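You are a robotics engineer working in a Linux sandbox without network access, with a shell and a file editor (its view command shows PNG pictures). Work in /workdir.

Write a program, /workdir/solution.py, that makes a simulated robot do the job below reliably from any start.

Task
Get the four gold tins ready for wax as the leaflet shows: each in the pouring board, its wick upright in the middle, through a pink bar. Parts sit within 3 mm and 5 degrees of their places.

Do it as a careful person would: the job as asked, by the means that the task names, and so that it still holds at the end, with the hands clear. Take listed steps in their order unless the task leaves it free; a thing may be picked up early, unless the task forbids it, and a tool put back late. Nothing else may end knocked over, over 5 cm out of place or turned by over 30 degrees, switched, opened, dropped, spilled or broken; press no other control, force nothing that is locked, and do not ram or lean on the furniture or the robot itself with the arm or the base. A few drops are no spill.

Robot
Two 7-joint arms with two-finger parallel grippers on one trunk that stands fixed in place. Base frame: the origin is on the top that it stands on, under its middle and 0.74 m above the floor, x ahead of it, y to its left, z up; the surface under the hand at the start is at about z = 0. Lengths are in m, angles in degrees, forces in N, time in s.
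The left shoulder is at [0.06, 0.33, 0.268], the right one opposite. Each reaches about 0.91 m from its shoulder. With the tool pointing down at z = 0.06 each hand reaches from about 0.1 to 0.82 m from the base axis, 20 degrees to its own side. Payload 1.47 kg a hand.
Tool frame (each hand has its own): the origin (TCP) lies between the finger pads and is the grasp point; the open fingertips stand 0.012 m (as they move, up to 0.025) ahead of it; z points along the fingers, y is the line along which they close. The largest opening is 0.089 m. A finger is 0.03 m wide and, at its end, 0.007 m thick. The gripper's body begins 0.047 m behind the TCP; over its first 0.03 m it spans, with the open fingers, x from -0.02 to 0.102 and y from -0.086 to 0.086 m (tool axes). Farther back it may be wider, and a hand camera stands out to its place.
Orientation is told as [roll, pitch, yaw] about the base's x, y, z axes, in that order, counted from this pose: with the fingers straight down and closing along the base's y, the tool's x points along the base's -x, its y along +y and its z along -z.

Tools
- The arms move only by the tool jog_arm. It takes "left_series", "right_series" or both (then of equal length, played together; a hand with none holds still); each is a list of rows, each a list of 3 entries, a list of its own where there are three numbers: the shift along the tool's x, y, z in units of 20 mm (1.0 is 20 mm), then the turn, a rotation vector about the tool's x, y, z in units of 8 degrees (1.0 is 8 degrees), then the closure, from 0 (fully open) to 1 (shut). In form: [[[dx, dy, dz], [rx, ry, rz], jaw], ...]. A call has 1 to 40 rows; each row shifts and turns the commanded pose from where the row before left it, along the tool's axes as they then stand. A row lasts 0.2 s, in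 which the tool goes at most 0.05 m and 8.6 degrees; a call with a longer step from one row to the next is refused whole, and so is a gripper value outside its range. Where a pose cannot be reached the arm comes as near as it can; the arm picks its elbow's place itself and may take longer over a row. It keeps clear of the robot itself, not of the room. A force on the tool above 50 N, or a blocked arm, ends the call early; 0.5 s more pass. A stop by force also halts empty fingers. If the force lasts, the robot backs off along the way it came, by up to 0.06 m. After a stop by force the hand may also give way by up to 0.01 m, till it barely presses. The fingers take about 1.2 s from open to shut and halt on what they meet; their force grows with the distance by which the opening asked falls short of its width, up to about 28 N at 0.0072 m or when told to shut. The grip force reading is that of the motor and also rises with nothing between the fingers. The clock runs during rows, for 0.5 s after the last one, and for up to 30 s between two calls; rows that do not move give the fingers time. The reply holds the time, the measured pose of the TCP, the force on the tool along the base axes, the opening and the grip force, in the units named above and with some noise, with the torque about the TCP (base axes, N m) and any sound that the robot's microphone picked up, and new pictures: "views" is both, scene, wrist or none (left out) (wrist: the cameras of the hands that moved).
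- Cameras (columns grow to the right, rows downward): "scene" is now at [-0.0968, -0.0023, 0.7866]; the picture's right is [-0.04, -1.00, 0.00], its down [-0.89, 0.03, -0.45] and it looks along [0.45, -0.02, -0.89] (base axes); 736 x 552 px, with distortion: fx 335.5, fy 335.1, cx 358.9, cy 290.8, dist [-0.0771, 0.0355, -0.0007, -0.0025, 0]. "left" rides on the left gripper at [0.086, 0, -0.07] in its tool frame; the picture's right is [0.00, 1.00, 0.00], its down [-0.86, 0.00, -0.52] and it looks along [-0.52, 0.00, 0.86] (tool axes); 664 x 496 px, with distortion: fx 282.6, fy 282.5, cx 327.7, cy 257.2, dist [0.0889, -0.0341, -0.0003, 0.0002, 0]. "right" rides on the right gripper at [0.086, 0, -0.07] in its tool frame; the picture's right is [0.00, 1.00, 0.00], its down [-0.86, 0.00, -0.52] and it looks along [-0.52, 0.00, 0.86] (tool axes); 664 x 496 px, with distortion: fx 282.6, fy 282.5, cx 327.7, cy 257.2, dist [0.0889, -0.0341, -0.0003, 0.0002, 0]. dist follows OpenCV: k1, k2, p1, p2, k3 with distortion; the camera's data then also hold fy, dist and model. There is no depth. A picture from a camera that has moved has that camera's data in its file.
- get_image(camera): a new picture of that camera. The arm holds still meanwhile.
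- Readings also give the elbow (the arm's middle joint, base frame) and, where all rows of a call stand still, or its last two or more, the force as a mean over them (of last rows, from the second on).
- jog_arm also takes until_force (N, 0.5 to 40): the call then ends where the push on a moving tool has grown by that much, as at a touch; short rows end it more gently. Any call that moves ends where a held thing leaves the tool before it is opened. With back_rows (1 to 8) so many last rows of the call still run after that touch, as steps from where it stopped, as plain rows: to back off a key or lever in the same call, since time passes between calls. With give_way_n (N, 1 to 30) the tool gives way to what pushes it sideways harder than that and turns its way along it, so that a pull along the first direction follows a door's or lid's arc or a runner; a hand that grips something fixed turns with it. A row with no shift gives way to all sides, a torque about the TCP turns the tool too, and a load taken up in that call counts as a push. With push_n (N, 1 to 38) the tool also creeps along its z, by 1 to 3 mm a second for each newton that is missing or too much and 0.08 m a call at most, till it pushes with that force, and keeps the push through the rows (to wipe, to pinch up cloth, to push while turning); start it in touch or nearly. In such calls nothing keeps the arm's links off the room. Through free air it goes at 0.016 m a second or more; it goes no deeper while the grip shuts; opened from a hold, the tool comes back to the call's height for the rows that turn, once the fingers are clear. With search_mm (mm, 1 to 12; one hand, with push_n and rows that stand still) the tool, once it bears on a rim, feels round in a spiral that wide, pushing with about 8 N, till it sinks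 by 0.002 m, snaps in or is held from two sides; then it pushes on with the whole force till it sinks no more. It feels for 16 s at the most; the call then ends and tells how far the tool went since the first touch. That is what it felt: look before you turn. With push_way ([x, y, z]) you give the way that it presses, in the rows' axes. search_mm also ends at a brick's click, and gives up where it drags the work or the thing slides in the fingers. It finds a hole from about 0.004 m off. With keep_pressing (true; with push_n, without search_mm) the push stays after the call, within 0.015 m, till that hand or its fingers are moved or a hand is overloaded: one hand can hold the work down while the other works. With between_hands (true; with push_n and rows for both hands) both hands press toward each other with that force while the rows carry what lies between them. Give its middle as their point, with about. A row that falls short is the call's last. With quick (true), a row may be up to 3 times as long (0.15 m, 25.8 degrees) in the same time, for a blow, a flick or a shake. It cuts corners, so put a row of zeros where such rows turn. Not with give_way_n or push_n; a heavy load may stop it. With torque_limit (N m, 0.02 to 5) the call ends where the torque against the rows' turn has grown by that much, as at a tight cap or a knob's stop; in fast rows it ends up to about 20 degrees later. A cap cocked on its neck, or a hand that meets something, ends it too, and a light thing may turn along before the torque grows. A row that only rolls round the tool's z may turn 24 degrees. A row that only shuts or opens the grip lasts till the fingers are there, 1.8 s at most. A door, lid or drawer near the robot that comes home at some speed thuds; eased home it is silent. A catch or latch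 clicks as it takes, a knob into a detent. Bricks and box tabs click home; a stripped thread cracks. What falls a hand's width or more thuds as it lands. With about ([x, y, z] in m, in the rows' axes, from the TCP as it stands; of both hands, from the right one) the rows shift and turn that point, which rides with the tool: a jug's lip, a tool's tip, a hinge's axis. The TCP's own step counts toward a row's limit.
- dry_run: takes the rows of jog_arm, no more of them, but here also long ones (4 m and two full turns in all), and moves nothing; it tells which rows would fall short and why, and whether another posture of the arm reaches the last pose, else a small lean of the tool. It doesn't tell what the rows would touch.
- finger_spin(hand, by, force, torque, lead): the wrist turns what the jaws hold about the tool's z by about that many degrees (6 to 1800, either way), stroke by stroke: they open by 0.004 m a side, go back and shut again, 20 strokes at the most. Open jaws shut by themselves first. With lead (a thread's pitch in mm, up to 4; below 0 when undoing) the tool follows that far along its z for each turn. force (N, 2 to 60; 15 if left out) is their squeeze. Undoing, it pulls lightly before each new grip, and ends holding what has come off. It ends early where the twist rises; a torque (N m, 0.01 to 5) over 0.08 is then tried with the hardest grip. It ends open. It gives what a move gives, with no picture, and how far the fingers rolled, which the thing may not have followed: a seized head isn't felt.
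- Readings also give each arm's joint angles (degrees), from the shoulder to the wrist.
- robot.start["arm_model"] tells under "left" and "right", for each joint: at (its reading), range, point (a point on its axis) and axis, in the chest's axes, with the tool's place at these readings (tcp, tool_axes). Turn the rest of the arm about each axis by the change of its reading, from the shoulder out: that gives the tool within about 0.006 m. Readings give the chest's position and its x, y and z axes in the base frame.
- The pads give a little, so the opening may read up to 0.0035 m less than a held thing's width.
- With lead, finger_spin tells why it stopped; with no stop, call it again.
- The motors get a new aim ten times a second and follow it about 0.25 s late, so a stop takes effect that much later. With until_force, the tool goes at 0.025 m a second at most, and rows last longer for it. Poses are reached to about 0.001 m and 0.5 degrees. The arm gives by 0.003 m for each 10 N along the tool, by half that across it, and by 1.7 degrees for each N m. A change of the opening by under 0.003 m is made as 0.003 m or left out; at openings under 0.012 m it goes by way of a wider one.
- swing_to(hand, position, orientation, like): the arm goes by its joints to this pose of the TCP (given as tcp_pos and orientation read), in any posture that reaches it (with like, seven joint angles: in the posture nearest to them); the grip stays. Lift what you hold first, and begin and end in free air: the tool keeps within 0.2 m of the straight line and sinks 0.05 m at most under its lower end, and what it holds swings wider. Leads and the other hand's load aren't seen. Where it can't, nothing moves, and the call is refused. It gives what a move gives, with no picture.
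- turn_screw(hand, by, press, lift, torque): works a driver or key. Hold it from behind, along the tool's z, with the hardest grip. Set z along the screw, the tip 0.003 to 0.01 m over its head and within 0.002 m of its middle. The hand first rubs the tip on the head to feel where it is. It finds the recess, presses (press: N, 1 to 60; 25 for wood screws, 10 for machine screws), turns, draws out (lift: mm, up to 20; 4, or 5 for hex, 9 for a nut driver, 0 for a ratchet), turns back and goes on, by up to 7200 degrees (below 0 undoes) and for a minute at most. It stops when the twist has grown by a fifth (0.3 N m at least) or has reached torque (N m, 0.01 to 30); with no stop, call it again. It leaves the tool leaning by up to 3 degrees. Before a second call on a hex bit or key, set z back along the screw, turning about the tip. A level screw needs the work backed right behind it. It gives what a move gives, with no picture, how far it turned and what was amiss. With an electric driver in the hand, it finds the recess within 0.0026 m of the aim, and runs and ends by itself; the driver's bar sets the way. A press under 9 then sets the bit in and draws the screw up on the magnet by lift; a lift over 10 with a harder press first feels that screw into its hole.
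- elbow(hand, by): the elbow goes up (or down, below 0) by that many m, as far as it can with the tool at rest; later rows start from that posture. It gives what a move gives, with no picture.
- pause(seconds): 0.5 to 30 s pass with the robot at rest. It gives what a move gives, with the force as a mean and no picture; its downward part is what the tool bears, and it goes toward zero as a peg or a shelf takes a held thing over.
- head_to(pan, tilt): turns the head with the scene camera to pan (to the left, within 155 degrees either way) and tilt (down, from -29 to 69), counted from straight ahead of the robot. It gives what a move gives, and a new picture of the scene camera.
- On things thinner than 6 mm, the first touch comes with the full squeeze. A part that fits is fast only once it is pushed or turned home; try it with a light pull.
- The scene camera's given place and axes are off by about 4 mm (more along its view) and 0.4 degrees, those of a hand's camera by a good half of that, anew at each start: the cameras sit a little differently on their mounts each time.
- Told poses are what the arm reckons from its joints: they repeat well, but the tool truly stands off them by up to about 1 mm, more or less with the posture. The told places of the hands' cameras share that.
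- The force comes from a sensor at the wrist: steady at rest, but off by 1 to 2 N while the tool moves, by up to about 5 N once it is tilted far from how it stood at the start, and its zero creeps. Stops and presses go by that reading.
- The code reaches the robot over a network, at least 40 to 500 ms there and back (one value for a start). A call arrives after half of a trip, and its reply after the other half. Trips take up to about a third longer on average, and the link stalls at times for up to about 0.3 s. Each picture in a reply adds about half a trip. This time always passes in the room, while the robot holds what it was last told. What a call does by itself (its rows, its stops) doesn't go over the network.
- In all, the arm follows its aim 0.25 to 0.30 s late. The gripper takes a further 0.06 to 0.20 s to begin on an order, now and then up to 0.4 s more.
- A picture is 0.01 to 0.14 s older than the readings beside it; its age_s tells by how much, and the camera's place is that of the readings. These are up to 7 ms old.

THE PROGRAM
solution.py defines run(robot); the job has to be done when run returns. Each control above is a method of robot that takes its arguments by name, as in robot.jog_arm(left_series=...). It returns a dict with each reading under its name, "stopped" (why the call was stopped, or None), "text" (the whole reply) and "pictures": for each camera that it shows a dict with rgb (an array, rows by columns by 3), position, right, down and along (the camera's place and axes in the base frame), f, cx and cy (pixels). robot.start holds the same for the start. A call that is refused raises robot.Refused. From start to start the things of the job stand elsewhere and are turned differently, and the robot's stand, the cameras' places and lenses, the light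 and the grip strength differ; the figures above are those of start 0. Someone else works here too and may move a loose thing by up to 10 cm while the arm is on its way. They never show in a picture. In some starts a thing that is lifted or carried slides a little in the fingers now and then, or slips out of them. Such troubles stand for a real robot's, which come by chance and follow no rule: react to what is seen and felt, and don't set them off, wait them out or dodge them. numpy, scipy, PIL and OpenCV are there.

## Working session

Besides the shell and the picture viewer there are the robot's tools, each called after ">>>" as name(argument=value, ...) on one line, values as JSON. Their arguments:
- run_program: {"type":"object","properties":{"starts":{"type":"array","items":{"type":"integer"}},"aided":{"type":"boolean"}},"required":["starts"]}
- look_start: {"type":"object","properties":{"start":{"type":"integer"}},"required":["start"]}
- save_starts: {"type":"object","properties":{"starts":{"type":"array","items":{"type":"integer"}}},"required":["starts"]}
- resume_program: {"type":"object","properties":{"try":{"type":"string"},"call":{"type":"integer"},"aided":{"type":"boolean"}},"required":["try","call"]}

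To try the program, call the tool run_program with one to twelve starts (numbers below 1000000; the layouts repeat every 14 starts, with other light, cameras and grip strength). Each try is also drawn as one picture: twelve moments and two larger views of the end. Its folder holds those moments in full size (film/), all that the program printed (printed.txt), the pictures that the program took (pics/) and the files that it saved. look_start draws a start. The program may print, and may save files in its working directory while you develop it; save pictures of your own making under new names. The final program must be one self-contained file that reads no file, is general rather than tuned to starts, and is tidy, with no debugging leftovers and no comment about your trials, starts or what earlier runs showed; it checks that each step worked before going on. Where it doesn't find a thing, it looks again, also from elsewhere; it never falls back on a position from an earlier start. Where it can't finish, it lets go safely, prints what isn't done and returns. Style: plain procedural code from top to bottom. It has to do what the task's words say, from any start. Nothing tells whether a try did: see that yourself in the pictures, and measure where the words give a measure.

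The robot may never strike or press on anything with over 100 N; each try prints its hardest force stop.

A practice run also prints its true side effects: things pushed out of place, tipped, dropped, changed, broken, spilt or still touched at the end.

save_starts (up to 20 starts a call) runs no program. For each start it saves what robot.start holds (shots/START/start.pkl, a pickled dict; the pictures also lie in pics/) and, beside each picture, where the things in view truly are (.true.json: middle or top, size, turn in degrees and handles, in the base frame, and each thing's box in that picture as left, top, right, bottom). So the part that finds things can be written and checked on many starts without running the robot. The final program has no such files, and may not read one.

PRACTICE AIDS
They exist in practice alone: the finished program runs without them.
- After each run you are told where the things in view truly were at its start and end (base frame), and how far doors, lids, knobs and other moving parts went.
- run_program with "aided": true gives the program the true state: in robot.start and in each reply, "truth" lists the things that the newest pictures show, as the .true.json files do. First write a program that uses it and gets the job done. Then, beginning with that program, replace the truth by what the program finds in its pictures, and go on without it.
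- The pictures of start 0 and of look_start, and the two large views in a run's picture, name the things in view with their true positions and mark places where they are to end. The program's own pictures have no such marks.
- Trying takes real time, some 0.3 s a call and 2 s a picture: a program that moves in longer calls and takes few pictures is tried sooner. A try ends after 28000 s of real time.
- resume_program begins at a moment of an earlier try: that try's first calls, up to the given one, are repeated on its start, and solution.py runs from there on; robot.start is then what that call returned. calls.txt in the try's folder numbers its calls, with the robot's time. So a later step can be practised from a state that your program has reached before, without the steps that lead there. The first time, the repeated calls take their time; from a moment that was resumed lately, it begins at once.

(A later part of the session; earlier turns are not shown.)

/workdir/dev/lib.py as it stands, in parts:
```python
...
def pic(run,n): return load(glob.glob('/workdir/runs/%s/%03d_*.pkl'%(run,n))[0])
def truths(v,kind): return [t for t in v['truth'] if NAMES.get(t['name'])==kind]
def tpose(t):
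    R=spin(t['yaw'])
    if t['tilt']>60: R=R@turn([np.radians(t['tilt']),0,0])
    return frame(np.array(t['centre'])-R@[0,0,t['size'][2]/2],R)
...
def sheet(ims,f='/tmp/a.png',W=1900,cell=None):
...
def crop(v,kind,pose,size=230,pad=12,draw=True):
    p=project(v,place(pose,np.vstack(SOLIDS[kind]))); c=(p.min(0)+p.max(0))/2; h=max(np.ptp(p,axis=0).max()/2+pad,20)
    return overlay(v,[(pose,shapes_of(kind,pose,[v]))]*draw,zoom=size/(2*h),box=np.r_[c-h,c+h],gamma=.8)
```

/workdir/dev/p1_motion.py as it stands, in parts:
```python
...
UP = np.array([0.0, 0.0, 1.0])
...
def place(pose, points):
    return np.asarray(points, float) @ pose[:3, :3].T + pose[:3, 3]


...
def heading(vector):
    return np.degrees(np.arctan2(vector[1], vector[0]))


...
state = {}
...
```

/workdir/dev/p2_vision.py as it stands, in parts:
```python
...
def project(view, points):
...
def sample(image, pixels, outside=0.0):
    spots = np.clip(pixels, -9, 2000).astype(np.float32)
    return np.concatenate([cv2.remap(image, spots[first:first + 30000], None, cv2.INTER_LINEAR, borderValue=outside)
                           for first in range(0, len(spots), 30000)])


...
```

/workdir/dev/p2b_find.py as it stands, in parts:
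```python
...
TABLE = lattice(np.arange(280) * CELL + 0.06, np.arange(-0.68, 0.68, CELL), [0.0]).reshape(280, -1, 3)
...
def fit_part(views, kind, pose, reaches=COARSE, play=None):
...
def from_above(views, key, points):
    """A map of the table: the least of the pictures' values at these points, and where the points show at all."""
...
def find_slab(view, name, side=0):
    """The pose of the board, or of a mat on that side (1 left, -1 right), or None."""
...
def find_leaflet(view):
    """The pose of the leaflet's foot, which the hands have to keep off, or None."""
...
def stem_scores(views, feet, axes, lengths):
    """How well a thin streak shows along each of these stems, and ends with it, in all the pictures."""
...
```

```bash
cd /workdir; cut -c1-170 runs/007_start0/log.txt | head -150
```

```text
   9   pic 1 scene survey
  17   pic 2 right survey
  17 calibrate right True
  17   board False at [313.8, -167.7, 11.0] tilt 0.0 err [29.8, -38.7, 0.0] truetilt 0 dyaw 2.9
  19   pic 3 right find_board
  19   board True at [284.5, -129.1, 10.2] tilt 0.0 err [0.5, -0.1, -0.8] truetilt 0 dyaw -0.2
  22   pic 4 right look_over
  26   pic 5 right look_over
  26   found bar [0.92] score 0.00 seen 1.00 at [404.1, -367.8, 11.1] tilt 4.2 err [-0.9, 0.2, 0.1] truetilt 5 dyaw 0.5
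  26   found bar [0.92] score 0.00 seen 1.00 at [307.7, -399.8, 14.4] tilt 0.6 err [-0.3, 0.2, 0.4] truetilt 0 dyaw -0.2
  26   found bar [0.93] score 0.00 seen 1.00 at [251.6, -399.7, 14.0] tilt 0.6 err [-0.4, 0.3, 0.0] truetilt 0 dyaw -0.6
  26   found bar [0.88] score 0.00 seen 0.99 at [171.6, -433.6, 11.3] tilt 4.4 err [0.6, 0.4, 0.3] truetilt 5 dyaw -0.5
  26   found wick [0.89 0.8 ] score 0.86 seen 1.00 at [363.9, -303.6, 42.5] tilt 0.4 err [-0.1, -0.6, -0.5] truetilt 0
  26   found wick [0.85 0.76] score 0.81 seen 1.00 at [251.5, -302.8, 42.7] tilt 0.1 err [-0.5, 0.2, -0.3] truetilt 0
  26   found wick [0.59 0.72] score 0.64 seen 1.00 at [195.4, -302.9, 42.4] tilt 0.2 err [-0.6, 0.1, -0.6] truetilt 0
  26   found wick [0.67 0.37] score 0.58 seen 1.00 at [116.5, -294.4, 5.4] tilt 97.8 err [-79.5, 8.6, -37.6] truetilt 0
  26   found wick [0.69 0.46] score 0.44 seen 0.97 at [375.8, -202.4, 7.5] tilt 93.2 err [11.8, 100.6, -35.5] truetilt 0
  26   found wick [0.62 0.21] score 0.56 seen 1.00 at [118.5, -357.1, 5.5] tilt 98.4 err [-77.5, -54.1, -37.5] truetilt 0
  26   found wick [0.49 0.  ] score 0.48 seen 0.54 at [214.5, -153.6, 26.6] tilt 97.0 err [18.5, 149.4, -16.4] truetilt 0
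  26   found wick [0.59 0.25] score 0.43 seen 1.00 at [86.8, -269.2, 5.5] tilt 96.2 err [-109.2, 33.8, -37.5] truetilt 0
  26   found wick [0.64 0.25] score 0.39 seen 0.61 at [254.5, -155.3, 26.7] tilt 94.9 err [2.5, 147.7, -16.3] truetilt 0
  26   found wick [0.48 0.44] score 0.40 seen 0.83 at [346.2, -167.2, 27.2] tilt 97.5 err [-17.8, 135.8, -15.8] truetilt 0
  26 look_over [310.0, -330.0, 0.0] ['wick', 'bar'] True ['board', 'wick mat']
  40   pic 6 left survey
  40 calibrate left True
  40   board True at [284.9, -128.6, 10.7] tilt 0.0 err [0.9, 0.4, -0.3] truetilt 0 dyaw -0.1
  44   pic 7 left look_over
  48   pic 8 left look_over
  48   found tin [0.85] score 0.00 seen 1.00 at [353.7, 343.1, 26.2] tilt 2.6 err [0.7, 0.1, -0.8] truetilt 0
  48   found tin [0.83] score 0.00 seen 1.00 at [239.9, 309.9, 27.4] tilt 3.4 err [0.9, -1.1, 0.4] truetilt 0
  48   found tin [0.87] score 0.00 seen 1.00 at [235.0, 230.9, 27.1] tilt 3.1 err [1.0, -0.1, 0.1] truetilt 0
  48   found tin [0.91] score 0.00 seen 1.00 at [382.2, 221.0, 25.7] tilt 11.3 err [1.2, -0.0, -0.3] truetilt 13
  48 look_over [310.0, 330.0, 0.0] ['tin'] True ['board', 'wick mat', 'tin mat']
  48 plan left tin [378.1, 221.1, 5.1] -> 2 cost 5.1 put 1.1 w 0.056/0.078 tilt 3/11 twist 34/60 cpu 0.5
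  55   pic 9 left take
  55   refit tin True [0.96] seen 1.00 strain 0.2 at [381.9, 220.5, 26.4] tilt 11.9 err [0.9, -0.5, 0.4] truetilt 13
  55 plan left tin [377.5, 220.3, 5.9] -> 2 cost 3.7 put 1.2 w 0.056/0.078 tilt 2/12 twist 31/61 cpu 0.5
  60   pic 10 left take
  60   refit tin True [0.94] seen 1.00 strain 0.1 at [381.3, 221.0, 26.2] tilt 12.4 err [0.3, -0.0, 0.2] truetilt 13
  62 take tin True 0.0559 [-1.1, -1.8, 20.6, 154.2, -2.3, 28.4, -146.9]
  68   pic 11 left aim_again
  68   hold moved [0.2, -0.1, 0.9] [-0.3  1.   0.8] at [328.2, -182.1, 89.5] tilt 0.9 err [1.2, -0.1, 0.5] truetilt 1
  68   board True at [284.7, -128.9, 10.7] tilt 0.0 err [0.7, 0.1, -0.3] truetilt 0 dyaw -0.1
  73   stop left stopped in row 12 (left hand): the force on the tool changed by as much as was asked; the commanded pose now l [1.1, -0.4, 10.9] [-0.2, -0.3, -0.1]
  75   pic 12 left aim_again
  75   hold moved [0.1, 0.0, -0.1] [-0.1 -0.2 -0.1] at [327.0, -181.2, 91.1] tilt 0.1 err [-0.0, -0.2, 0.1] truetilt 0
  75   board True at [284.4, -128.8, 10.5] tilt 0.0 err [0.4, 0.2, -0.5] truetilt 0 dyaw -0.0
  80   stop left stopped in row 13 (left hand): the force on the tool changed by as much as was asked; the commanded pose now l [0.1, -1.0, 3.3] [-0.3, -0.6, 0.4]
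  80 bring tin True [0.1, -1.0, 0.3] 0.0559 [39.2, 33.7, 29.1, 107.4, -40.7, 42.3, -91.7]
  84   pic 13 left inspect
  84   board True at [284.3, -128.8, 10.5] tilt 0.0 err [0.3, 0.2, -0.5] truetilt 0 dyaw -0.0
  84   refit tin True [0.96] seen 1.00 strain 0.2 at [327.4, -182.5, 32.6] tilt 0.4 err [0.4, -0.5, -0.4] truetilt 0
  84   in_place tin 2 True [-0.8, -0.6, 0.2] tilt 0.4 twist 74.5
  84 plan left tin [236.2, 231.1, 6.1] -> 3 cost 4.7 put 1.3 w 0.056/0.078 tilt 10/12 twist 169/212 cpu 0.5
  90   pic 14 left take
  90   refit tin True [0.97] seen 0.89 strain 0.6 at [233.4, 231.4, 26.4] tilt 0.3 err [-0.6, 0.4, -0.6] truetilt 0
  90 plan left tin [233.3, 231.3, 5.4] -> 3 cost 3.2 put 1.0 w 0.056/0.078 tilt 10/10 twist 167/213 cpu 0.5
  95   pic 15 left take
  95   refit tin True [0.94] seen 0.82 strain 0.2 at [234.1, 231.0, 27.1] tilt 0.4 err [0.1, 0.0, 0.1] truetilt 0
  97 take tin True 0.0559 [7.6, -27.5, 30.6, 173.4, 18.1, 42.2, -26.2]
 104   pic 16 left aim_again
 104   hold moved [0.5, 0.2, -0.5] [ 0.3  0.2 -0.7] at [232.4, -171.9, 92.0] tilt 0.4 err [0.4, 0.1, 0.0] truetilt 0
 104   board True at [284.8, -128.3, 10.8] tilt 0.1 err [0.8, 0.7, -0.2] truetilt 0 dyaw -0.1
 108   stop left stopped in row 13 (left hand): the force on the tool changed by as much as was asked; the commanded pose now l [-0.0, -0.4, 3.2] [0.1, 0.3, 0.2]
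 108 bring tin True [-0.0, -0.4, 0.2] 0.0559 [33.6, 38.2, 40.9, 104.0, -21.8, 55.9, 46.9]
 113   pic 17 left inspect
 113   board True at [284.3, -128.7, 10.6] tilt 0.2 err [0.3, 0.3, -0.4] truetilt 0 dyaw -0.1
 113   refit tin True [0.97] seen 1.00 strain 0.1 at [231.8, -171.4, 32.4] tilt 0.3 err [-0.2, -0.4, -0.6] truetilt 0
 113   in_place tin 3 True [-0.1, -0.4, -0.1] tilt 0.1 twist -75.3
 113 plan left tin [240.8, 309.0, 6.5] -> 0 cost 6.0 put 2.1 w 0.056/0.078 tilt 10/13 twist 171/116 cpu 0.5
 118   pic 18 left take
 118   refit tin True [0.96] seen 1.00 strain 0.6 at [238.2, 311.3, 26.7] tilt 0.9 err [-0.8, 0.3, -0.3] truetilt 0
 118 plan left tin [237.9, 311.2, 5.7] -> 0 cost 5.6 put 1.5 w 0.056/0.078 tilt 10/9 twist 173/115 cpu 0.5
 122   pic 19 left take
 122   refit tin True [0.94] seen 1.00 strain 0.1 at [238.2, 311.2, 27.0] tilt 0.4 err [-0.8, 0.2, -0.0] truetilt 0
 125 take tin True 0.0552 [1.1, -30.5, 8.3, 177.1, 5.0, 43.4, -9.9]
 132   pic 20 left aim_again
 132   hold moved [0.5, 0.4, -0.3] [-0.2  0.7  0.1] at [335.1, -86.9, 90.8] tilt 0.6 err [0.1, 0.1, 0.8] truetilt 1
 132   board True at [284.3, -128.6, 10.8] tilt 0.1 err [0.3, 0.4, -0.2] truetilt 0 dyaw -0.1
 137   stop left stopped in row 13 (left hand): the force on the tool changed by as much as was asked; the commanded pose now l [-0.7, -0.3, 3.6] [-0.2, 0.5, 0.6]
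 137 bring tin True [-0.7, -0.3, 0.6] 0.0552 [34.9, 25.5, 26.1, 116.5, -27.6, 47.5, -47.1]
 141   pic 21 left inspect
 141   board True at [284.6, -129.2, 10.4] tilt 0.0 err [0.6, -0.2, -0.6] truetilt 0 dyaw 0.0
 141   refit tin True [0.98] seen 1.00 strain 0.2 at [336.8, -86.5, 32.5] tilt 0.8 err [0.8, -0.5, -0.5] truetilt 0
 141   in_place tin 0 True [-0.1, 0.3, 0.1] tilt 0.8 twist -14.8
 141 plan left tin [354.6, 342.6, 5.2] -> 1 cost 1.2 put 0.4 w 0.056/0.078 tilt 2/1 twist 40/104 cpu 0.6
 146   pic 22 left take
 146   refit tin True [0.84] seen 1.00 strain 0.4 at [354.4, 342.7, 27.9] tilt 1.7 err [1.4, -0.3, 0.9] truetilt 0
 146 plan left tin [355.1, 342.7, 6.9] -> 1 cost 1.1 put 0.4 w 0.056/0.078 tilt 1/1 twist 40/59 cpu 0.6
 151   pic 23 left take
 151   refit tin True [0.89] seen 1.00 strain 0.2 at [354.0, 343.5, 27.0] tilt 1.3 err [1.0, 0.5, 0.0] truetilt 0
 154 take tin True 0.0559 [5.2, -12.1, -9.0, 165.4, -2.5, 25.4, -137.6]
 160   pic 24 left aim_again
 160   hold moved [-0.3, -0.5, 0.2] [-0.3 -2.  -0.3] at [241.4, -77.9, 90.4] tilt 2.3 err [1.4, -0.9, 2.4] truetilt 2
 160   board True at [284.3, -129.1, 11.3] tilt 0.1 err [0.3, -0.1, 0.3] truetilt 0 dyaw 0.1
 164   stop left stopped in row 13 (left hand): the force on the tool changed by as much as was asked; the commanded pose now l [1.2, -0.1, 10.1] [0.2, 0.2, -0.2]
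 166   pic 25 left aim_again
 166   hold moved [1.0, 0.4, 1.8] [-0.8  3.7  0. ] at [239.5, -75.8, 90.0] tilt 3.6 err [-0.5, -0.8, 0.0] truetilt 4
 166   board True at [284.0, -129.0, 11.0] tilt 0.0 err [0.0, -0.0, 0.0] truetilt 0 dyaw 0.1
 171   stop left stopped in row 13 (left hand): the force on the tool changed by as much as was asked; the commanded pose now l [0.4, -0.5, 2.9] [0.0, -0.1, 0.5]
 171 bring tin True [0.4, -0.5, -0.1] 0.0559 [39.3, 13.1, 26.0, 135.0, -10.4, 32.0, -112.8]
 175   pic 26 left inspect
 175   board True at [283.8, -129.0, 10.8] tilt 0.0 err [-0.2, -0.0, -0.2] truetilt 0 dyaw 0.1
 175   refit tin True [0.95] seen 1.00 strain 0.1 at [240.9, -76.8, 32.9] tilt 0.1 err [-0.1, 0.2, -0.1] truetilt 0
 175   in_place tin 1 True [-0.5, -0.0, 0.2] tilt 0.1 twist 44.4
 177   pic 27 left review
 177   board True at [284.1, -129.1, 10.7] tilt 0.0 err [0.1, -0.1, -0.3] truetilt 0 dyaw 0.1
 177   refit tin True [0.98] seen 1.00 strain 0.3 at [336.7, -86.1, 31.4] tilt 0.4 err [0.7, -0.1, -1.6] truetilt 0
 177   in_place tin 0 True [0.2, 0.3, -1.3] tilt 0.4 twist -13.8
 177   refit tin True [0.88] seen 1.00 strain 0.2 at [241.4, -77.2, 33.2] tilt 1.2 err [0.4, -0.2, 0.2] truetilt 0
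 177   in_place tin 1 True [-1.2, -0.3, 0.6] tilt 1.1 twist 45.3
 177   refit tin True [0.96] seen 1.00 strain 0.1 at [327.9, -182.6, 32.6] tilt 1.4 err [0.9, -0.6, -0.4] truetilt 0
 177   in_place tin 2 True [-0.3, -1.5, -0.1] tilt 1.4 twist 73.4
 177   refit tin True [0.94] seen 1.00 strain 0.2 at [232.1, -171.8, 32.8] tilt 1.4 err [0.1, -0.8, -0.2] truetilt 0
 177   in_place tin 3 True [0.4, -1.1, 0.2] tilt 1.4 twist -74.0
 184 plan right wick [251.5, -302.8, 6.2] -> 0 cost 3.5 put 1.5 w 0.003/0.022 tilt 10/10 twist 173/191 cpu 0.7
 189   pic 28 right take
 189   refit wick True [0.73 0.9 ] seen 0.78 strain 0.1 at [251.5, -303.5, 42.6] tilt 0.2 err [-0.5, -0.5, -0.4] truetilt 0
 189 plan right wick [251.5, -303.6, 6.1] -> 0 cost 2.5 put 1.5 w 0.003/0.022 tilt 10/10 twist 173/191 cpu 0.6
 194   pic 29 right take
 194   refit wick True [0.81 0.83] seen 0.58 strain 0.2 at [250.8, -302.9, 42.2] tilt 0.5 err [-1.2, 0.1, -0.8] truetilt 0
 195 take wick True 0.0029 [-4.4, -35.6, 13.7, 172.3, 11.1, 53.0, -1.4]
 200   pic 30 right aim_again
 200   hold moved [-0.2, -0.2, 1.0] [-0.1 -1.1  0. ] at [335.8, -85.9, 109.2] tilt 0.8 err [-0.2, -0.9, -1.8] truetilt 0
 200   board True at [283.6, -129.4, 10.4] tilt 0.1 err [-0.4, -0.4, -0.6] truetilt 0 dyaw 0.1
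 205   stop right stopped in row 13 (right hand): the force on the tool changed by as much as was asked; the commanded pose now  [-0.0, 0.1, 2.8] [0.1, -0.1, 0.8]
 205 bring wick True [-0.0, 0.1, -0.2] 0.0029 [12.5, 0.2, 29.8, 140.2, -2.4, 48.3, -9.9]
 210   pic 31 right inspect
 210   board True at [283.6, -129.0, 10.8] tilt 0.0 err [-0.4, -0.0, -0.2] truetilt 0 dyaw -0.1
 210   refit wick True [0.76 0.88] seen 1.00 strain 0.2 at [336.1, -85.7, 52.4] tilt 1.0 err [0.1, 0.3, -0.6] truetilt 0
 210   in_place wick 0 True [0.2, -0.1, 0.1] tilt 1.0 twist -29.9
 210 plan right wick [363.9, -303.3, 6.0] -> 1 cost 1.4 put 0.5 w 0.003/0.022 tilt 0/0 twist 235/239 cpu 0.6
 214   pic 32 right take
 214   refit wick True [0.76 0.95] seen 1.00 strain 0.3 at [363.5, -303.2, 42.4] tilt 0.1 err [-0.5, -0.2, -0.6] truetilt 0
 214 plan right wick [363.5, -303.3, 5.9] -> 1 cost 1.3 put 0.6 w 0.003/0.022 tilt 0/0 twist 235/240 cpu 0.6
 219   pic 33 right take
 219   refit wick True [0.71 0.92] seen 1.00 strain 0.2 at [363.4, -303.3, 42.0] tilt 0.4 err [-0.6, -0.3, -1.0] truetilt 0
 220 take wick True 0.0029 [3.4, -16.2, 1.8, 161.0, 0.9, 35.3, -55.5]
 225   pic 34 right aim_again
 225   hold moved [-0.1, -0.1, 0.0] [-0.1  0.2 -0.1] at [240.2, -76.2, 110.5] tilt 0.3 err [-0.8, -0.2, 0.5] truetilt 0
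 225   board True at [283.8, -129.2, 10.6] tilt 0.1 err [-0.2, -0.2, -0.4] truetilt 0 dyaw -0.1
 230   stop right stopped in row 13 (right hand): the force on the tool changed by as much as was asked; the commanded pose now  [0.3, -1.1, 3.7] [0.0, -0.3, 1.2]
 230 bring wick True [0.3, -1.1, 0.7] 0.0029 [34.0, -17.8, 21.9, 159.1, 10.3, 38.2, -67.1]
 234   pic 35 right inspect
 234   board True at [284.2, -129.1, 10.7] tilt 0.0 err [0.2, -0.1, -0.3] truetilt 0 dyaw -0.0
 234   refit wick True [0.85 0.87] seen 1.00 strain 0.2 at [241.6, -77.4, 52.4] tilt 0.8 err [-0.4, -0.4, -0.6] truetilt 0
 234   in_place wick 1 True [-1.1, -0.3, 0.1] tilt 0.9 twist -30.1
 234 plan right wick [195.5, -302.9, 5.9] -> 2 cost 7.2 put 3.3 w 0.003/0.022 tilt 20/20 twist 182/211 cpu 0.5
 239   pic 36 right take
 239   refit wick True [0.3 0.9] seen 0.81 strain 0.3 at [194.6, -303.0, 42.2] tilt 0.8 err [-1.4, 0.0, -0.8] truetilt 0
```

```bash
cd /workdir; cut -c1-170 runs/007_start12/log.txt | awk '$1<45 || $1>180'
```

```text
  10   pic 1 scene survey
  18   pic 2 right survey
  18 calibrate right True
  18   board True at [338.1, -90.0, 10.3] tilt 0.1 err [-0.9, -0.0, -0.7] truetilt 0 dyaw 0.1
  21   pic 3 right look_over
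  25   pic 4 right look_over
  25   found bar [0.92] score 0.00 seen 1.00 at [349.4, -327.4, 16.8] tilt 1.7 err [-0.6, 0.6, 2.8] truetilt 0 dyaw 0.6
  25   found bar [0.9] score 0.00 seen 1.00 at [302.0, -349.9, 16.2] tilt 1.8 err [-0.0, 0.1, 2.2] truetilt 0 dyaw -0.0
  25   found bar [0.85] score 0.00 seen 1.00 at [166.1, -308.4, 8.6] tilt 1.7 err [0.1, -1.4, 0.6] truetilt 0 dyaw 0.5
  25   found bar [0.92] score 0.00 seen 0.64 at [471.0, -412.9, 10.1] tilt 89.3 err [-1.0, 1.1, 1.1] truetilt 90 dyaw 0.1
  25   found wick [0.82 0.7 ] score 0.93 seen 1.00 at [412.4, -252.8, 43.2] tilt 0.3 err [-1.6, 0.2, 0.2] truetilt 0
  25   found wick [0.79 0.73] score 0.80 seen 1.00 at [357.0, -253.1, 42.7] tilt 0.4 err [-1.0, -0.1, -0.3] truetilt 0
  25   found wick [0.59 0.75] score 0.52 seen 1.00 at [301.4, -253.8, 42.6] tilt 0.3 err [-0.6, -0.8, -0.4] truetilt 0
  25   found wick [0.62 0.31] score 0.61 seen 0.84 at [125.9, -322.6, 5.9] tilt 95.5 err [-120.1, -69.6, -37.1] truetilt 0
  25   found wick [0.57 0.33] score 0.62 seen 0.86 at [108.8, -286.5, 5.6] tilt 95.7 err [-137.2, -33.5, -37.4] truetilt 0
  25   found wick [0.6  0.28] score 0.59 seen 0.64 at [268.0, -153.4, 26.2] tilt 93.9 err [22.0, 99.6, -16.8] truetilt 0
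  25   found wick [0.46 0.46] score 0.41 seen 1.00 at [91.6, -384.0, 4.0] tilt 100.2 err [-154.4, -131.0, -39.0] truetilt 0
  25   found wick [0.48 0.41] score 0.40 seen 0.74 at [364.5, -154.2, 26.3] tilt 95.4 err [6.5, 98.8, -16.7] truetilt 0
  25   found wick [0.55 0.42] score 0.33 seen 0.63 at [435.8, -140.9, 7.8] tilt 97.4 err [21.8, 112.1, -35.2] truetilt 0
  25 look_over [310.0, -330.0, 0.0] ['wick', 'bar'] True ['board', 'wick mat']
  38   pic 5 left survey
  38 calibrate left True
  38   board True at [338.8, -89.5, 10.7] tilt 0.0 err [-0.2, 0.5, -0.3] truetilt 0 dyaw -0.1
  42   pic 6 left look_over
 181   pic 28 right look_over
 181   refit bar True [0.92] seen 1.00 strain 0.6 at [349.7, -327.8, 14.3] tilt 2.0 err [-0.3, 0.2, 0.3] truetilt 0 dyaw 0.0
 181   refit wick True [0.82 0.79] seen 1.00 strain 0.2 at [413.4, -252.7, 43.0] tilt 0.1 err [-0.6, 0.3, -0.0] truetilt 0
 181   refit wick True [0.89 0.79] seen 1.00 strain 0.3 at [301.8, -253.0, 43.0] tilt 0.2 err [-0.2, -0.0, -0.0] truetilt 0
 181   found wick [0.79 0.87] score 0.88 seen 1.00 at [361.4, -230.6, 43.0] tilt 0.1 err [-0.6, 0.4, 0.0] truetilt 0
 181   found wick [0.83 0.06] score 0.71 seen 1.00 at [389.5, -220.2, 4.3] tilt 92.0 err [27.5, 10.8, -38.7] truetilt 0
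 181   found wick [0.82 0.19] score 0.61 seen 1.00 at [340.8, -220.6, 4.1] tilt 91.5 err [-21.2, 10.4, -38.9] truetilt 0
 181   found wick [0.89 0.13] score 0.42 seen 0.53 at [501.4, -156.0, 2.6] tilt 96.3 err [87.4, 97.0, -40.4] truetilt 0
 181   found wick [0.54 0.39] score 0.51 seen 1.00 at [435.6, -144.1, 6.8] tilt 91.6 err [21.6, 108.9, -36.2] truetilt 0
 181   found wick [0.43 0.59] score 0.50 seen 1.00 at [384.5, -144.2, 51.1] tilt 26.2 err [22.5, 86.8, 8.1] truetilt 0
 181   found wick [0.44 0.49] score 0.53 seen 1.00 at [316.5, -141.2, 53.5] tilt 26.9 err [-45.5, 89.8, 10.5] truetilt 0
 181   found wick [0.35 0.58] score 0.45 seen 1.00 at [399.1, -140.4, 55.3] tilt 16.3 err [37.1, 90.6, 12.3] truetilt 0
 181   found wick [0.37 0.56] score 0.38 seen 1.00 at [304.0, -124.3, 56.2] tilt 4.2 err [-58.0, 106.7, 13.2] truetilt 0
 181 look_over [363.4, -203.2, 0.0] ['wick'] True ['board', 'wick mat', 'tin mat']
 181 SEARCH wick [363.4, -203.2, 61.7] True at [361.4, -230.6, 43.0] tilt 0.1 err [-0.6, 0.4, 0.0] truetilt 0
 181 plan right wick [361.4, -230.7, 6.5] -> 0 cost 0.6 put 0.6 w 0.003/0.022 tilt 0/0 twist 147/140 cpu 0.7
 186   pic 29 right take
 186   refit wick True [0.54 0.95] seen 1.00 strain 0.3 at [360.6, -231.0, 43.0] tilt 0.5 err [-1.4, -0.0, -0.0] truetilt 0
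 186 plan right wick [360.8, -230.8, 6.5] -> 0 cost 0.6 put 0.6 w 0.003/0.022 tilt 0/0 twist 147/140 cpu 0.7
 190   pic 30 right take
 190   refit wick True [0.56 0.89] seen 1.00 strain 0.4 at [360.6, -230.3, 42.6] tilt 0.3 err [-1.4, 0.7, -0.4] truetilt 0
 192 take wick True 0.0029 [-3.9, -14.7, 23.4, 158.8, 11.1, 35.2, 24.7]
 196   pic 31 right aim_again
 196   hold moved [-0.3, -0.2, 0.7] [-0.  -0.8 -0. ] at [385.2, -39.8, 108.6] tilt 0.9 err [-0.8, 0.2, -1.4] truetilt 0
 196   board True at [338.4, -89.8, 11.0] tilt 0.1 err [-0.6, 0.2, 0.0] truetilt 0 dyaw 0.1
 200   stop right stopped in row 13 (right hand): the force on the tool changed by as much as was asked; the commanded pose now  [0.3, 0.8, 1.9] [0.2, 0.4, 0.2]
 200 bring wick True [0.3, 0.8, -1.1] 0.0029 [6.0, 7.4, 35.8, 134.8, -7.2, 39.3, 45.1]
 204   pic 32 right inspect
 204   board True at [338.4, -89.6, 10.7] tilt 0.2 err [-0.6, 0.4, -0.3] truetilt 0 dyaw 0.0
 204   refit wick True [0.76 0.88] seen 1.00 strain 0.3 at [386.2, -41.1, 53.1] tilt 1.2 err [0.2, -0.1, 0.1] truetilt 0
 204   in_place wick 0 True [-0.2, -0.4, 1.0] tilt 1.0 twist -75.3
 204 plan right wick [301.6, -253.7, 6.1] -> 1 cost 0.6 put 0.6 w 0.003/0.022 tilt 0/0 twist 163/161 cpu 0.7
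 208   pic 33 right take
 208   refit wick True [0.67 0.94] seen 1.00 strain 0.1 at [301.2, -252.8, 42.5] tilt 0.3 err [-0.8, 0.2, -0.5] truetilt 0
 208 plan right wick [301.4, -252.9, 6.0] -> 1 cost 0.6 put 0.6 w 0.003/0.022 tilt 0/0 twist 162/161 cpu 0.7
 212   pic 34 right take
 212   refit wick True [0.62 0.92] seen 1.00 strain 0.2 at [300.8, -252.8, 42.2] tilt 0.3 err [-1.2, 0.2, -0.8] truetilt 0
 214 take wick True 0.0029 [4.6, -29.8, 16.5, 170.6, 12.9, 38.8, 8.7]
 218   pic 35 right aim_again
 218   hold moved [-0.3, -0.2, 0.4] [-0.  -0.4  0. ] at [288.3, -43.8, 109.8] tilt 0.4 err [-0.7, -0.8, -0.2] truetilt 0
 218   board True at [338.5, -89.6, 10.8] tilt 0.1 err [-0.5, 0.4, -0.2] truetilt 0 dyaw 0.2
 222   stop right stopped in row 13 (right hand): the force on the tool changed by as much as was asked; the commanded pose now  [0.2, -0.6, 2.8] [-0.2, 0.5, 0.6]
 222 bring wick True [0.2, -0.6, -0.2] 0.0029 [17.5, -7.2, 34.4, 149.0, 6.6, 36.9, 14.4]
 226   pic 36 right inspect
 226   board True at [338.4, -89.3, 10.5] tilt 0.1 err [-0.6, 0.7, -0.5] truetilt 0 dyaw 0.1
 226   refit wick True [0.77 0.91] seen 1.00 strain 0.2 at [289.5, -43.3, 52.6] tilt 0.9 err [-0.5, 0.7, -0.4] truetilt 0
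 226   in_place wick 1 True [-0.5, -0.3, 0.7] tilt 0.9 twist -60.0
 226 plan right wick [412.6, -252.7, 6.7] -> 2 cost 0.6 put 0.5 w 0.003/0.022 tilt 0/0 twist 198/196 cpu 0.8
 230   pic 37 right take
 230   refit wick True [0.77 0.98] seen 1.00 strain 0.1 at [413.2, -253.0, 43.1] tilt 0.3 err [-0.8, -0.0, 0.1] truetilt 0
 230 plan right wick [413.4, -253.0, 6.6] -> 2 cost 0.5 put 0.5 w 0.003/0.022 tilt 0/0 twist 198/196 cpu 0.8
 234   pic 38 right take
 234   refit wick True [0.76 0.93] seen 1.00 strain 0.3 at [413.0, -253.0, 43.1] tilt 0.7 err [-1.0, -0.0, 0.1] truetilt 0
 236 take wick True 0.0029 [4.1, -5.1, 8.5, 150.0, 1.0, 35.1, -18.4]
 238   pic 39 right aim_again
 238   hold moved [-0.5, -0.3, -0.8] [-0.2  0.7 -0.3] at [386.8, -135.1, 110.7] tilt 0.8 err [-1.2, -0.1, 0.7] truetilt 0
 238   board True at [337.7, -90.1, 10.6] tilt 0.2 err [-1.3, -0.1, -0.4] truetilt 0 dyaw 0.1
 243   stop right stopped in row 13 (right hand): the force on the tool changed by as much as was asked; the commanded pose now  [0.2, 0.9, 4.5] [-0.5, 0.3, 0.3]
 243 bring wick True [0.2, 0.9, 1.5] 0.0029 [13.5, -2.4, 17.5, 144.4, 0.5, 39.4, -16.7]
 247   pic 40 right inspect
 247   board True at [337.9, -90.1, 10.4] tilt 0.2 err [-1.1, -0.1, -0.6] truetilt 0 dyaw 0.1
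 247   refit wick True [0.81 0.84] seen 1.00 strain 0.2 at [386.9, -136.1, 52.4] tilt 1.0 err [-0.1, -0.1, -0.6] truetilt 0
 247   in_place wick 2 True [-0.3, 0.6, 0.5] tilt 0.9 twist -75.3
 247 plan right wick [129.0, -358.8, 9.4] -> 3 None cpu 0.1
 247 plan right wick [129.0, -358.8, 9.4] -> None None cpu 0.1
 247 plan left wick [129.0, -358.8, 9.4] -> 3 None cpu 0.1
 247 plan left wick [129.0, -358.8, 9.4] -> None None cpu 0.1
 250   pic 41 right look_over
 253   pic 42 right look_over
 253   found wick [0.82 0.2 ] score 0.92 seen 0.93 at [409.0, -217.9, 6.4] tilt 92.9 err [22.0, -81.9, -46.6] truetilt 0
 253   found wick [0.84 0.25] score 0.90 seen 1.00 at [248.6, -220.2, 4.4] tilt 93.6 err [2.6, 32.8, -38.6] truetilt 0
 253   found wick [0.86 0.2 ] score 0.78 seen 1.00 at [347.3, -218.7, 5.8] tilt 93.1 err [-39.7, -82.7, -47.2] truetilt 0
 253   found wick [0.92 0.1 ] score 0.74 seen 1.00 at [302.2, -219.5, 4.8] tilt 92.7 err [56.2, 33.5, -38.2] truetilt 0
 253   found wick [0.74 0.47] score 0.63 seen 0.70 at [104.1, -278.4, 4.9] tilt 97.0 err [-141.9, -25.4, -38.1] truetilt 0
 253   found wick [0.63 0.61] score 0.58 seen 0.94 at [246.2, -253.5, 42.7] tilt 0.4 err [0.2, -0.5, -0.3] truetilt 0
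 253   found wick [0.46 0.55] score 0.69 seen 1.00 at [299.3, -133.2, 45.0] tilt 44.6 err [-87.7, 2.8, -8.0] truetilt 0
 253   found wick [0.48 0.61] score 0.52 seen 0.71 at [306.1, -29.9, 51.9] tilt 30.9 err [16.1, 14.1, -1.1] truetilt 0
 253   found wick [0.44 0.5 ] score 0.53 seen 1.00 at [403.1, -113.4, 58.8] tilt 0.3 err [16.1, 22.6, 5.8] truetilt 0
 253   found wick [0.36 0.59] score 0.41 seen 0.73 at [281.9, -29.6, 54.2] tilt 11.0 err [-8.1, 14.4, 1.2] truetilt 0
 253 look_over [337.9, -90.1, -0.0] ['wick'] True ['board', 'wick mat', 'tin mat']
 253 SEARCH wick [337.9, -90.1, -0.6] True at [409.0, -217.9, 6.4] tilt 92.9 err [22.0, -81.9, -46.6] truetilt 0
 253 plan right wick [372.5, -217.0, 8.2] -> 3 None cpu 0.1
 253 plan right wick [372.5, -217.0, 8.2] -> None None cpu 0.0
 253 plan left wick [372.5, -217.0, 8.2] -> 3 None cpu 0.0
 253 plan left wick [372.5, -217.0, 8.2] -> None None cpu 0.0
 259   pic 43 right look_over
 263   pic 44 right look_over
 263   found wick [0.83 0.26] score 0.93 seen 1.00 at [248.6, -219.7, 5.5] tilt 94.4 err [2.6, 33.3, -37.5] truetilt 0
 263   found wick [0.87 0.07] score 0.85 seen 1.00 at [369.1, -217.9, 7.0] tilt 91.7 err [-17.9, -81.9, -46.0] truetilt 0
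 263   found wick [0.74 0.18] score 0.89 seen 0.85 at [421.4, -217.0, 7.7] tilt 96.8 err [34.4, -81.0, -45.3] truetilt 0
 263   found wick [0.89 0.22] score 0.74 seen 1.00 at [317.3, -218.4, 7.0] tilt 91.7 err [71.3, 34.6, -36.0] truetilt 0
 263   found wick [0.79 0.51] score 0.74 seen 0.75 at [100.6, -276.2, 4.9] tilt 96.3 err [-145.4, -23.2, -38.1] truetilt 0
 263   found wick [0.5  0.56] score 0.71 seen 1.00 at [295.4, -134.9, 47.6] tilt 38.1 err [5.4, -90.9, -5.4] truetilt 0
 263   found wick [0.46 0.51] score 0.60 seen 1.00 at [310.3, -125.5, 53.9] tilt 22.1 err [-76.7, 10.5, 0.9] truetilt 0
 263   found wick [0.45 0.49] score 0.56 seen 1.00 at [402.2, -112.3, 58.6] tilt 0.6 err [15.2, 23.7, 5.6] truetilt 0
 263   found wick [0.32 0.63] score 0.47 seen 0.60 at [307.0, -40.1, 46.5] tilt 38.0 err [17.0, 3.9, -6.5] truetilt 0
 263   found wick [0.35 0.57] score 0.45 seen 1.00 at [362.0, -56.1, 58.7] tilt 0.2 err [-24.0, -15.1, 5.7] truetilt 0
 263 look_over [337.9, -90.1, -0.0] ['wick'] True ['board', 'wick mat', 'tin mat']
 263 SEARCH wick [337.9, -90.1, -0.6] True at [248.6, -219.7, 5.5] tilt 94.4 err [2.6, 33.3, -37.5] truetilt 0
 263 plan right wick [284.9, -217.5, 8.3] -> 3 None cpu 0.0
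 263 plan right wick [284.9, -217.5, 8.3] -> None None cpu 0.0
 263 plan left wick [284.9, -217.5, 8.3] -> 3 None cpu 0.0
 263 plan left wick [284.9, -217.5, 8.3] -> None None cpu 0.0
 271 END pics 44 min elbow 0.234 cpu 27
```

```bash
cd /workdir; cat > /tmp/d.py <<'EOF'
exec(open('/workdir/dev/lib.py').read())
ims=[]
for run,a,b in (('007_start0',4,5),('007_start12',3,4),('007_start12',41,42)):
    V=[pic(run,a),pic(run,b)]
    for t in truths(V[1],'wick'):
        if t['centre'][2]>0.05: continue
        p=tpose(t); f=fit_part(V,'wick',p,(4,3,2,2))
        sc=[stem_scores([v],p[None,:3,3],UP[None],np.linspace(0.012,0.07,12))[0] for v in V]
        th=[sample(v['thin'],project(v,place(p,UP*0.03))[None,None])[0,0] for v in V]
        print(run,t['centre'],np.round(sc,2),np.round(th,2),f['matches'],f['good'])
        ims+=[crop(v,'wick',p,200,draw=False) for v in V]
v=pic('007_start0',1)
sheet(ims+[v['rgb'][150:450,150:600].astype(np.uint8)[::-1,::-1]],W=1650)
EOF
python /tmp/d.py
```

```text
007_start0 [0.196, -0.303, 0.043] [0.7  0.53] [2.37 1.52] [0.62 0.71] True
007_start0 [0.252, -0.303, 0.043] [0.86 0.75] [2.83 1.64] [0.86 0.76] True
007_start0 [0.308, -0.303, 0.043] [0.79 0.68] [1.87 0.58] [0.81 0.76] True
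007_start0 [0.364, -0.303, 0.043] [0.91 0.79] [2.98 2.22] [0.88 0.81] True
007_start12 [0.246, -0.253, 0.043] [0.75 0.31] [1.32 0.63] [0.43 0.7 ] True
007_start12 [0.302, -0.253, 0.043] [0.62 0.49] [1.05 0.56] [0.56 0.78] True
007_start12 [0.358, -0.253, 0.043] [0.99 0.39] [2.71 1.16] [0.81 0.73] True
007_start12 [0.414, -0.253, 0.043] [0.99 0.17] [4.13 0.83] [0.83 0.71] True
007_start12 [0.246, -0.253, 0.043] [0.53 0.65] [1.35 1.12] [0.66 0.61] True
```

View /tmp/a.png

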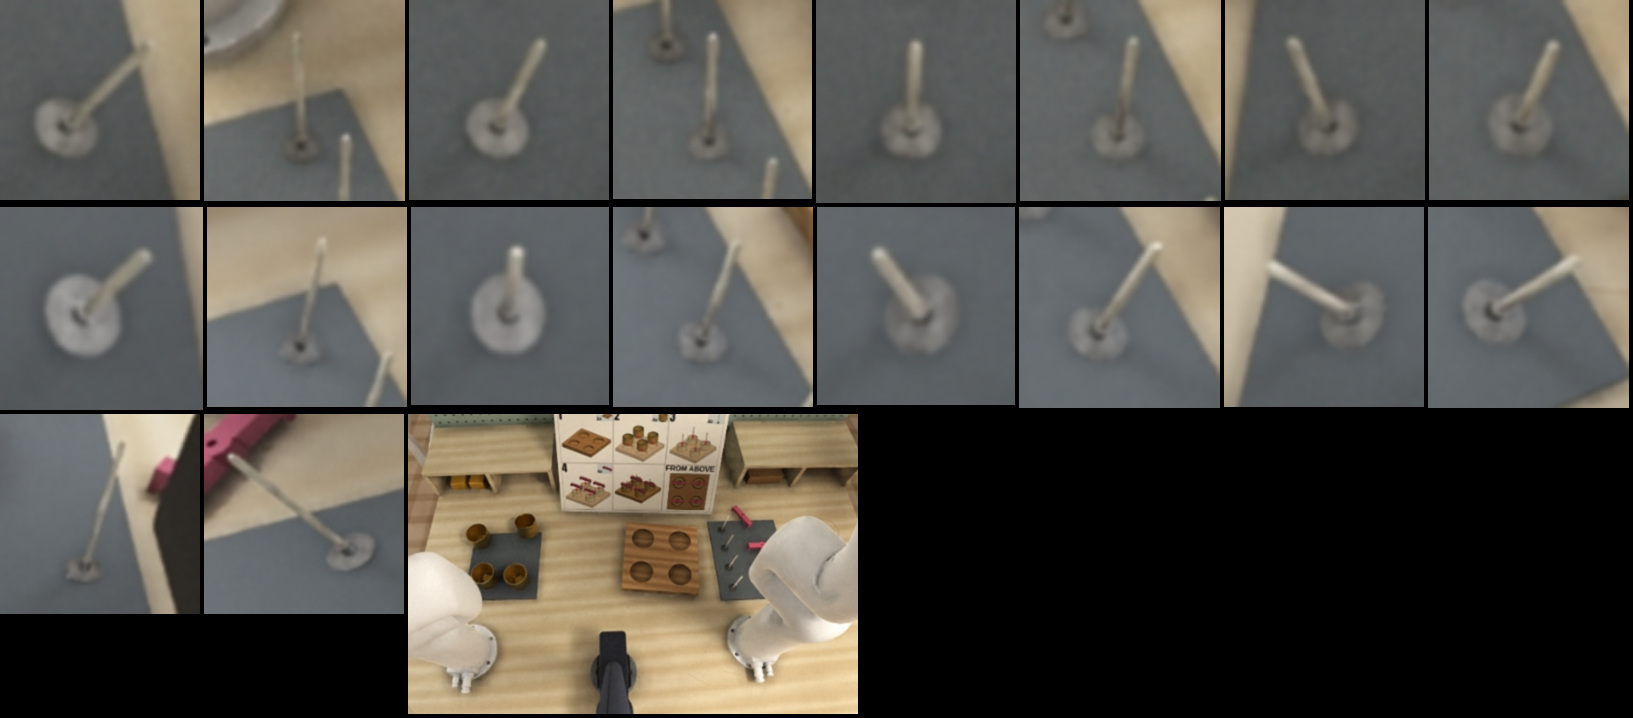

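```bash
cd /workdir; cat > /tmp/d.py <<'EOF'
exec(open('/workdir/dev/lib.py').read())
ims=[]
for run in ('007_start0','007_start12'):
    v=pic(run,1); state['leaflet']=find_leaflet(v); print(state['leaflet'][:3,3],heading(state['leaflet'][:3,0]),[ (t['centre'],t['yaw']) for t in v['truth'] if 'leaflet' in t['name'] or 'pouring' in t['name']])
    (warm, clear), (dark, _) = (from_above([v], key, TABLE + UP * 0.022) for key in ("warm", "dark"))
    bare = clear & (warm > 0.4) & (warm < 2.6); print(np.percentile(warm[clear],[5,25,50,75,95]))
    bare &= dark <= np.median(dark[bare]); print(np.median(warm[bare]))
    w=warm-np.median(warm[bare]); b=find_slab(v,'board'); print(b[:3,3]*1000,heading(b[:3,0]))
    ims.append(np.repeat((np.clip(w/3,0,1)*255*clear).astype(np.uint8)[...,None],3,2))
sheet(ims)
EOF
python /tmp/d.py
```

```text
[ 0.43 -0.07  0.  ] -4.0 [([0.284, -0.129, 0.011], -96.0)]
[0.23 0.73 1.96 2.3  4.24]
0.83187485
[ 313.78 -167.71    0.  ] -3.0890611968059396
[ 0.51 -0.03  0.  ] -2.0 [([0.339, -0.09, 0.011], -88.0)]
[-0.44  0.16  1.23  1.56  3.38]
1.2018416
[340.55 -95.8    0.  ] 1.6267993124396307
```

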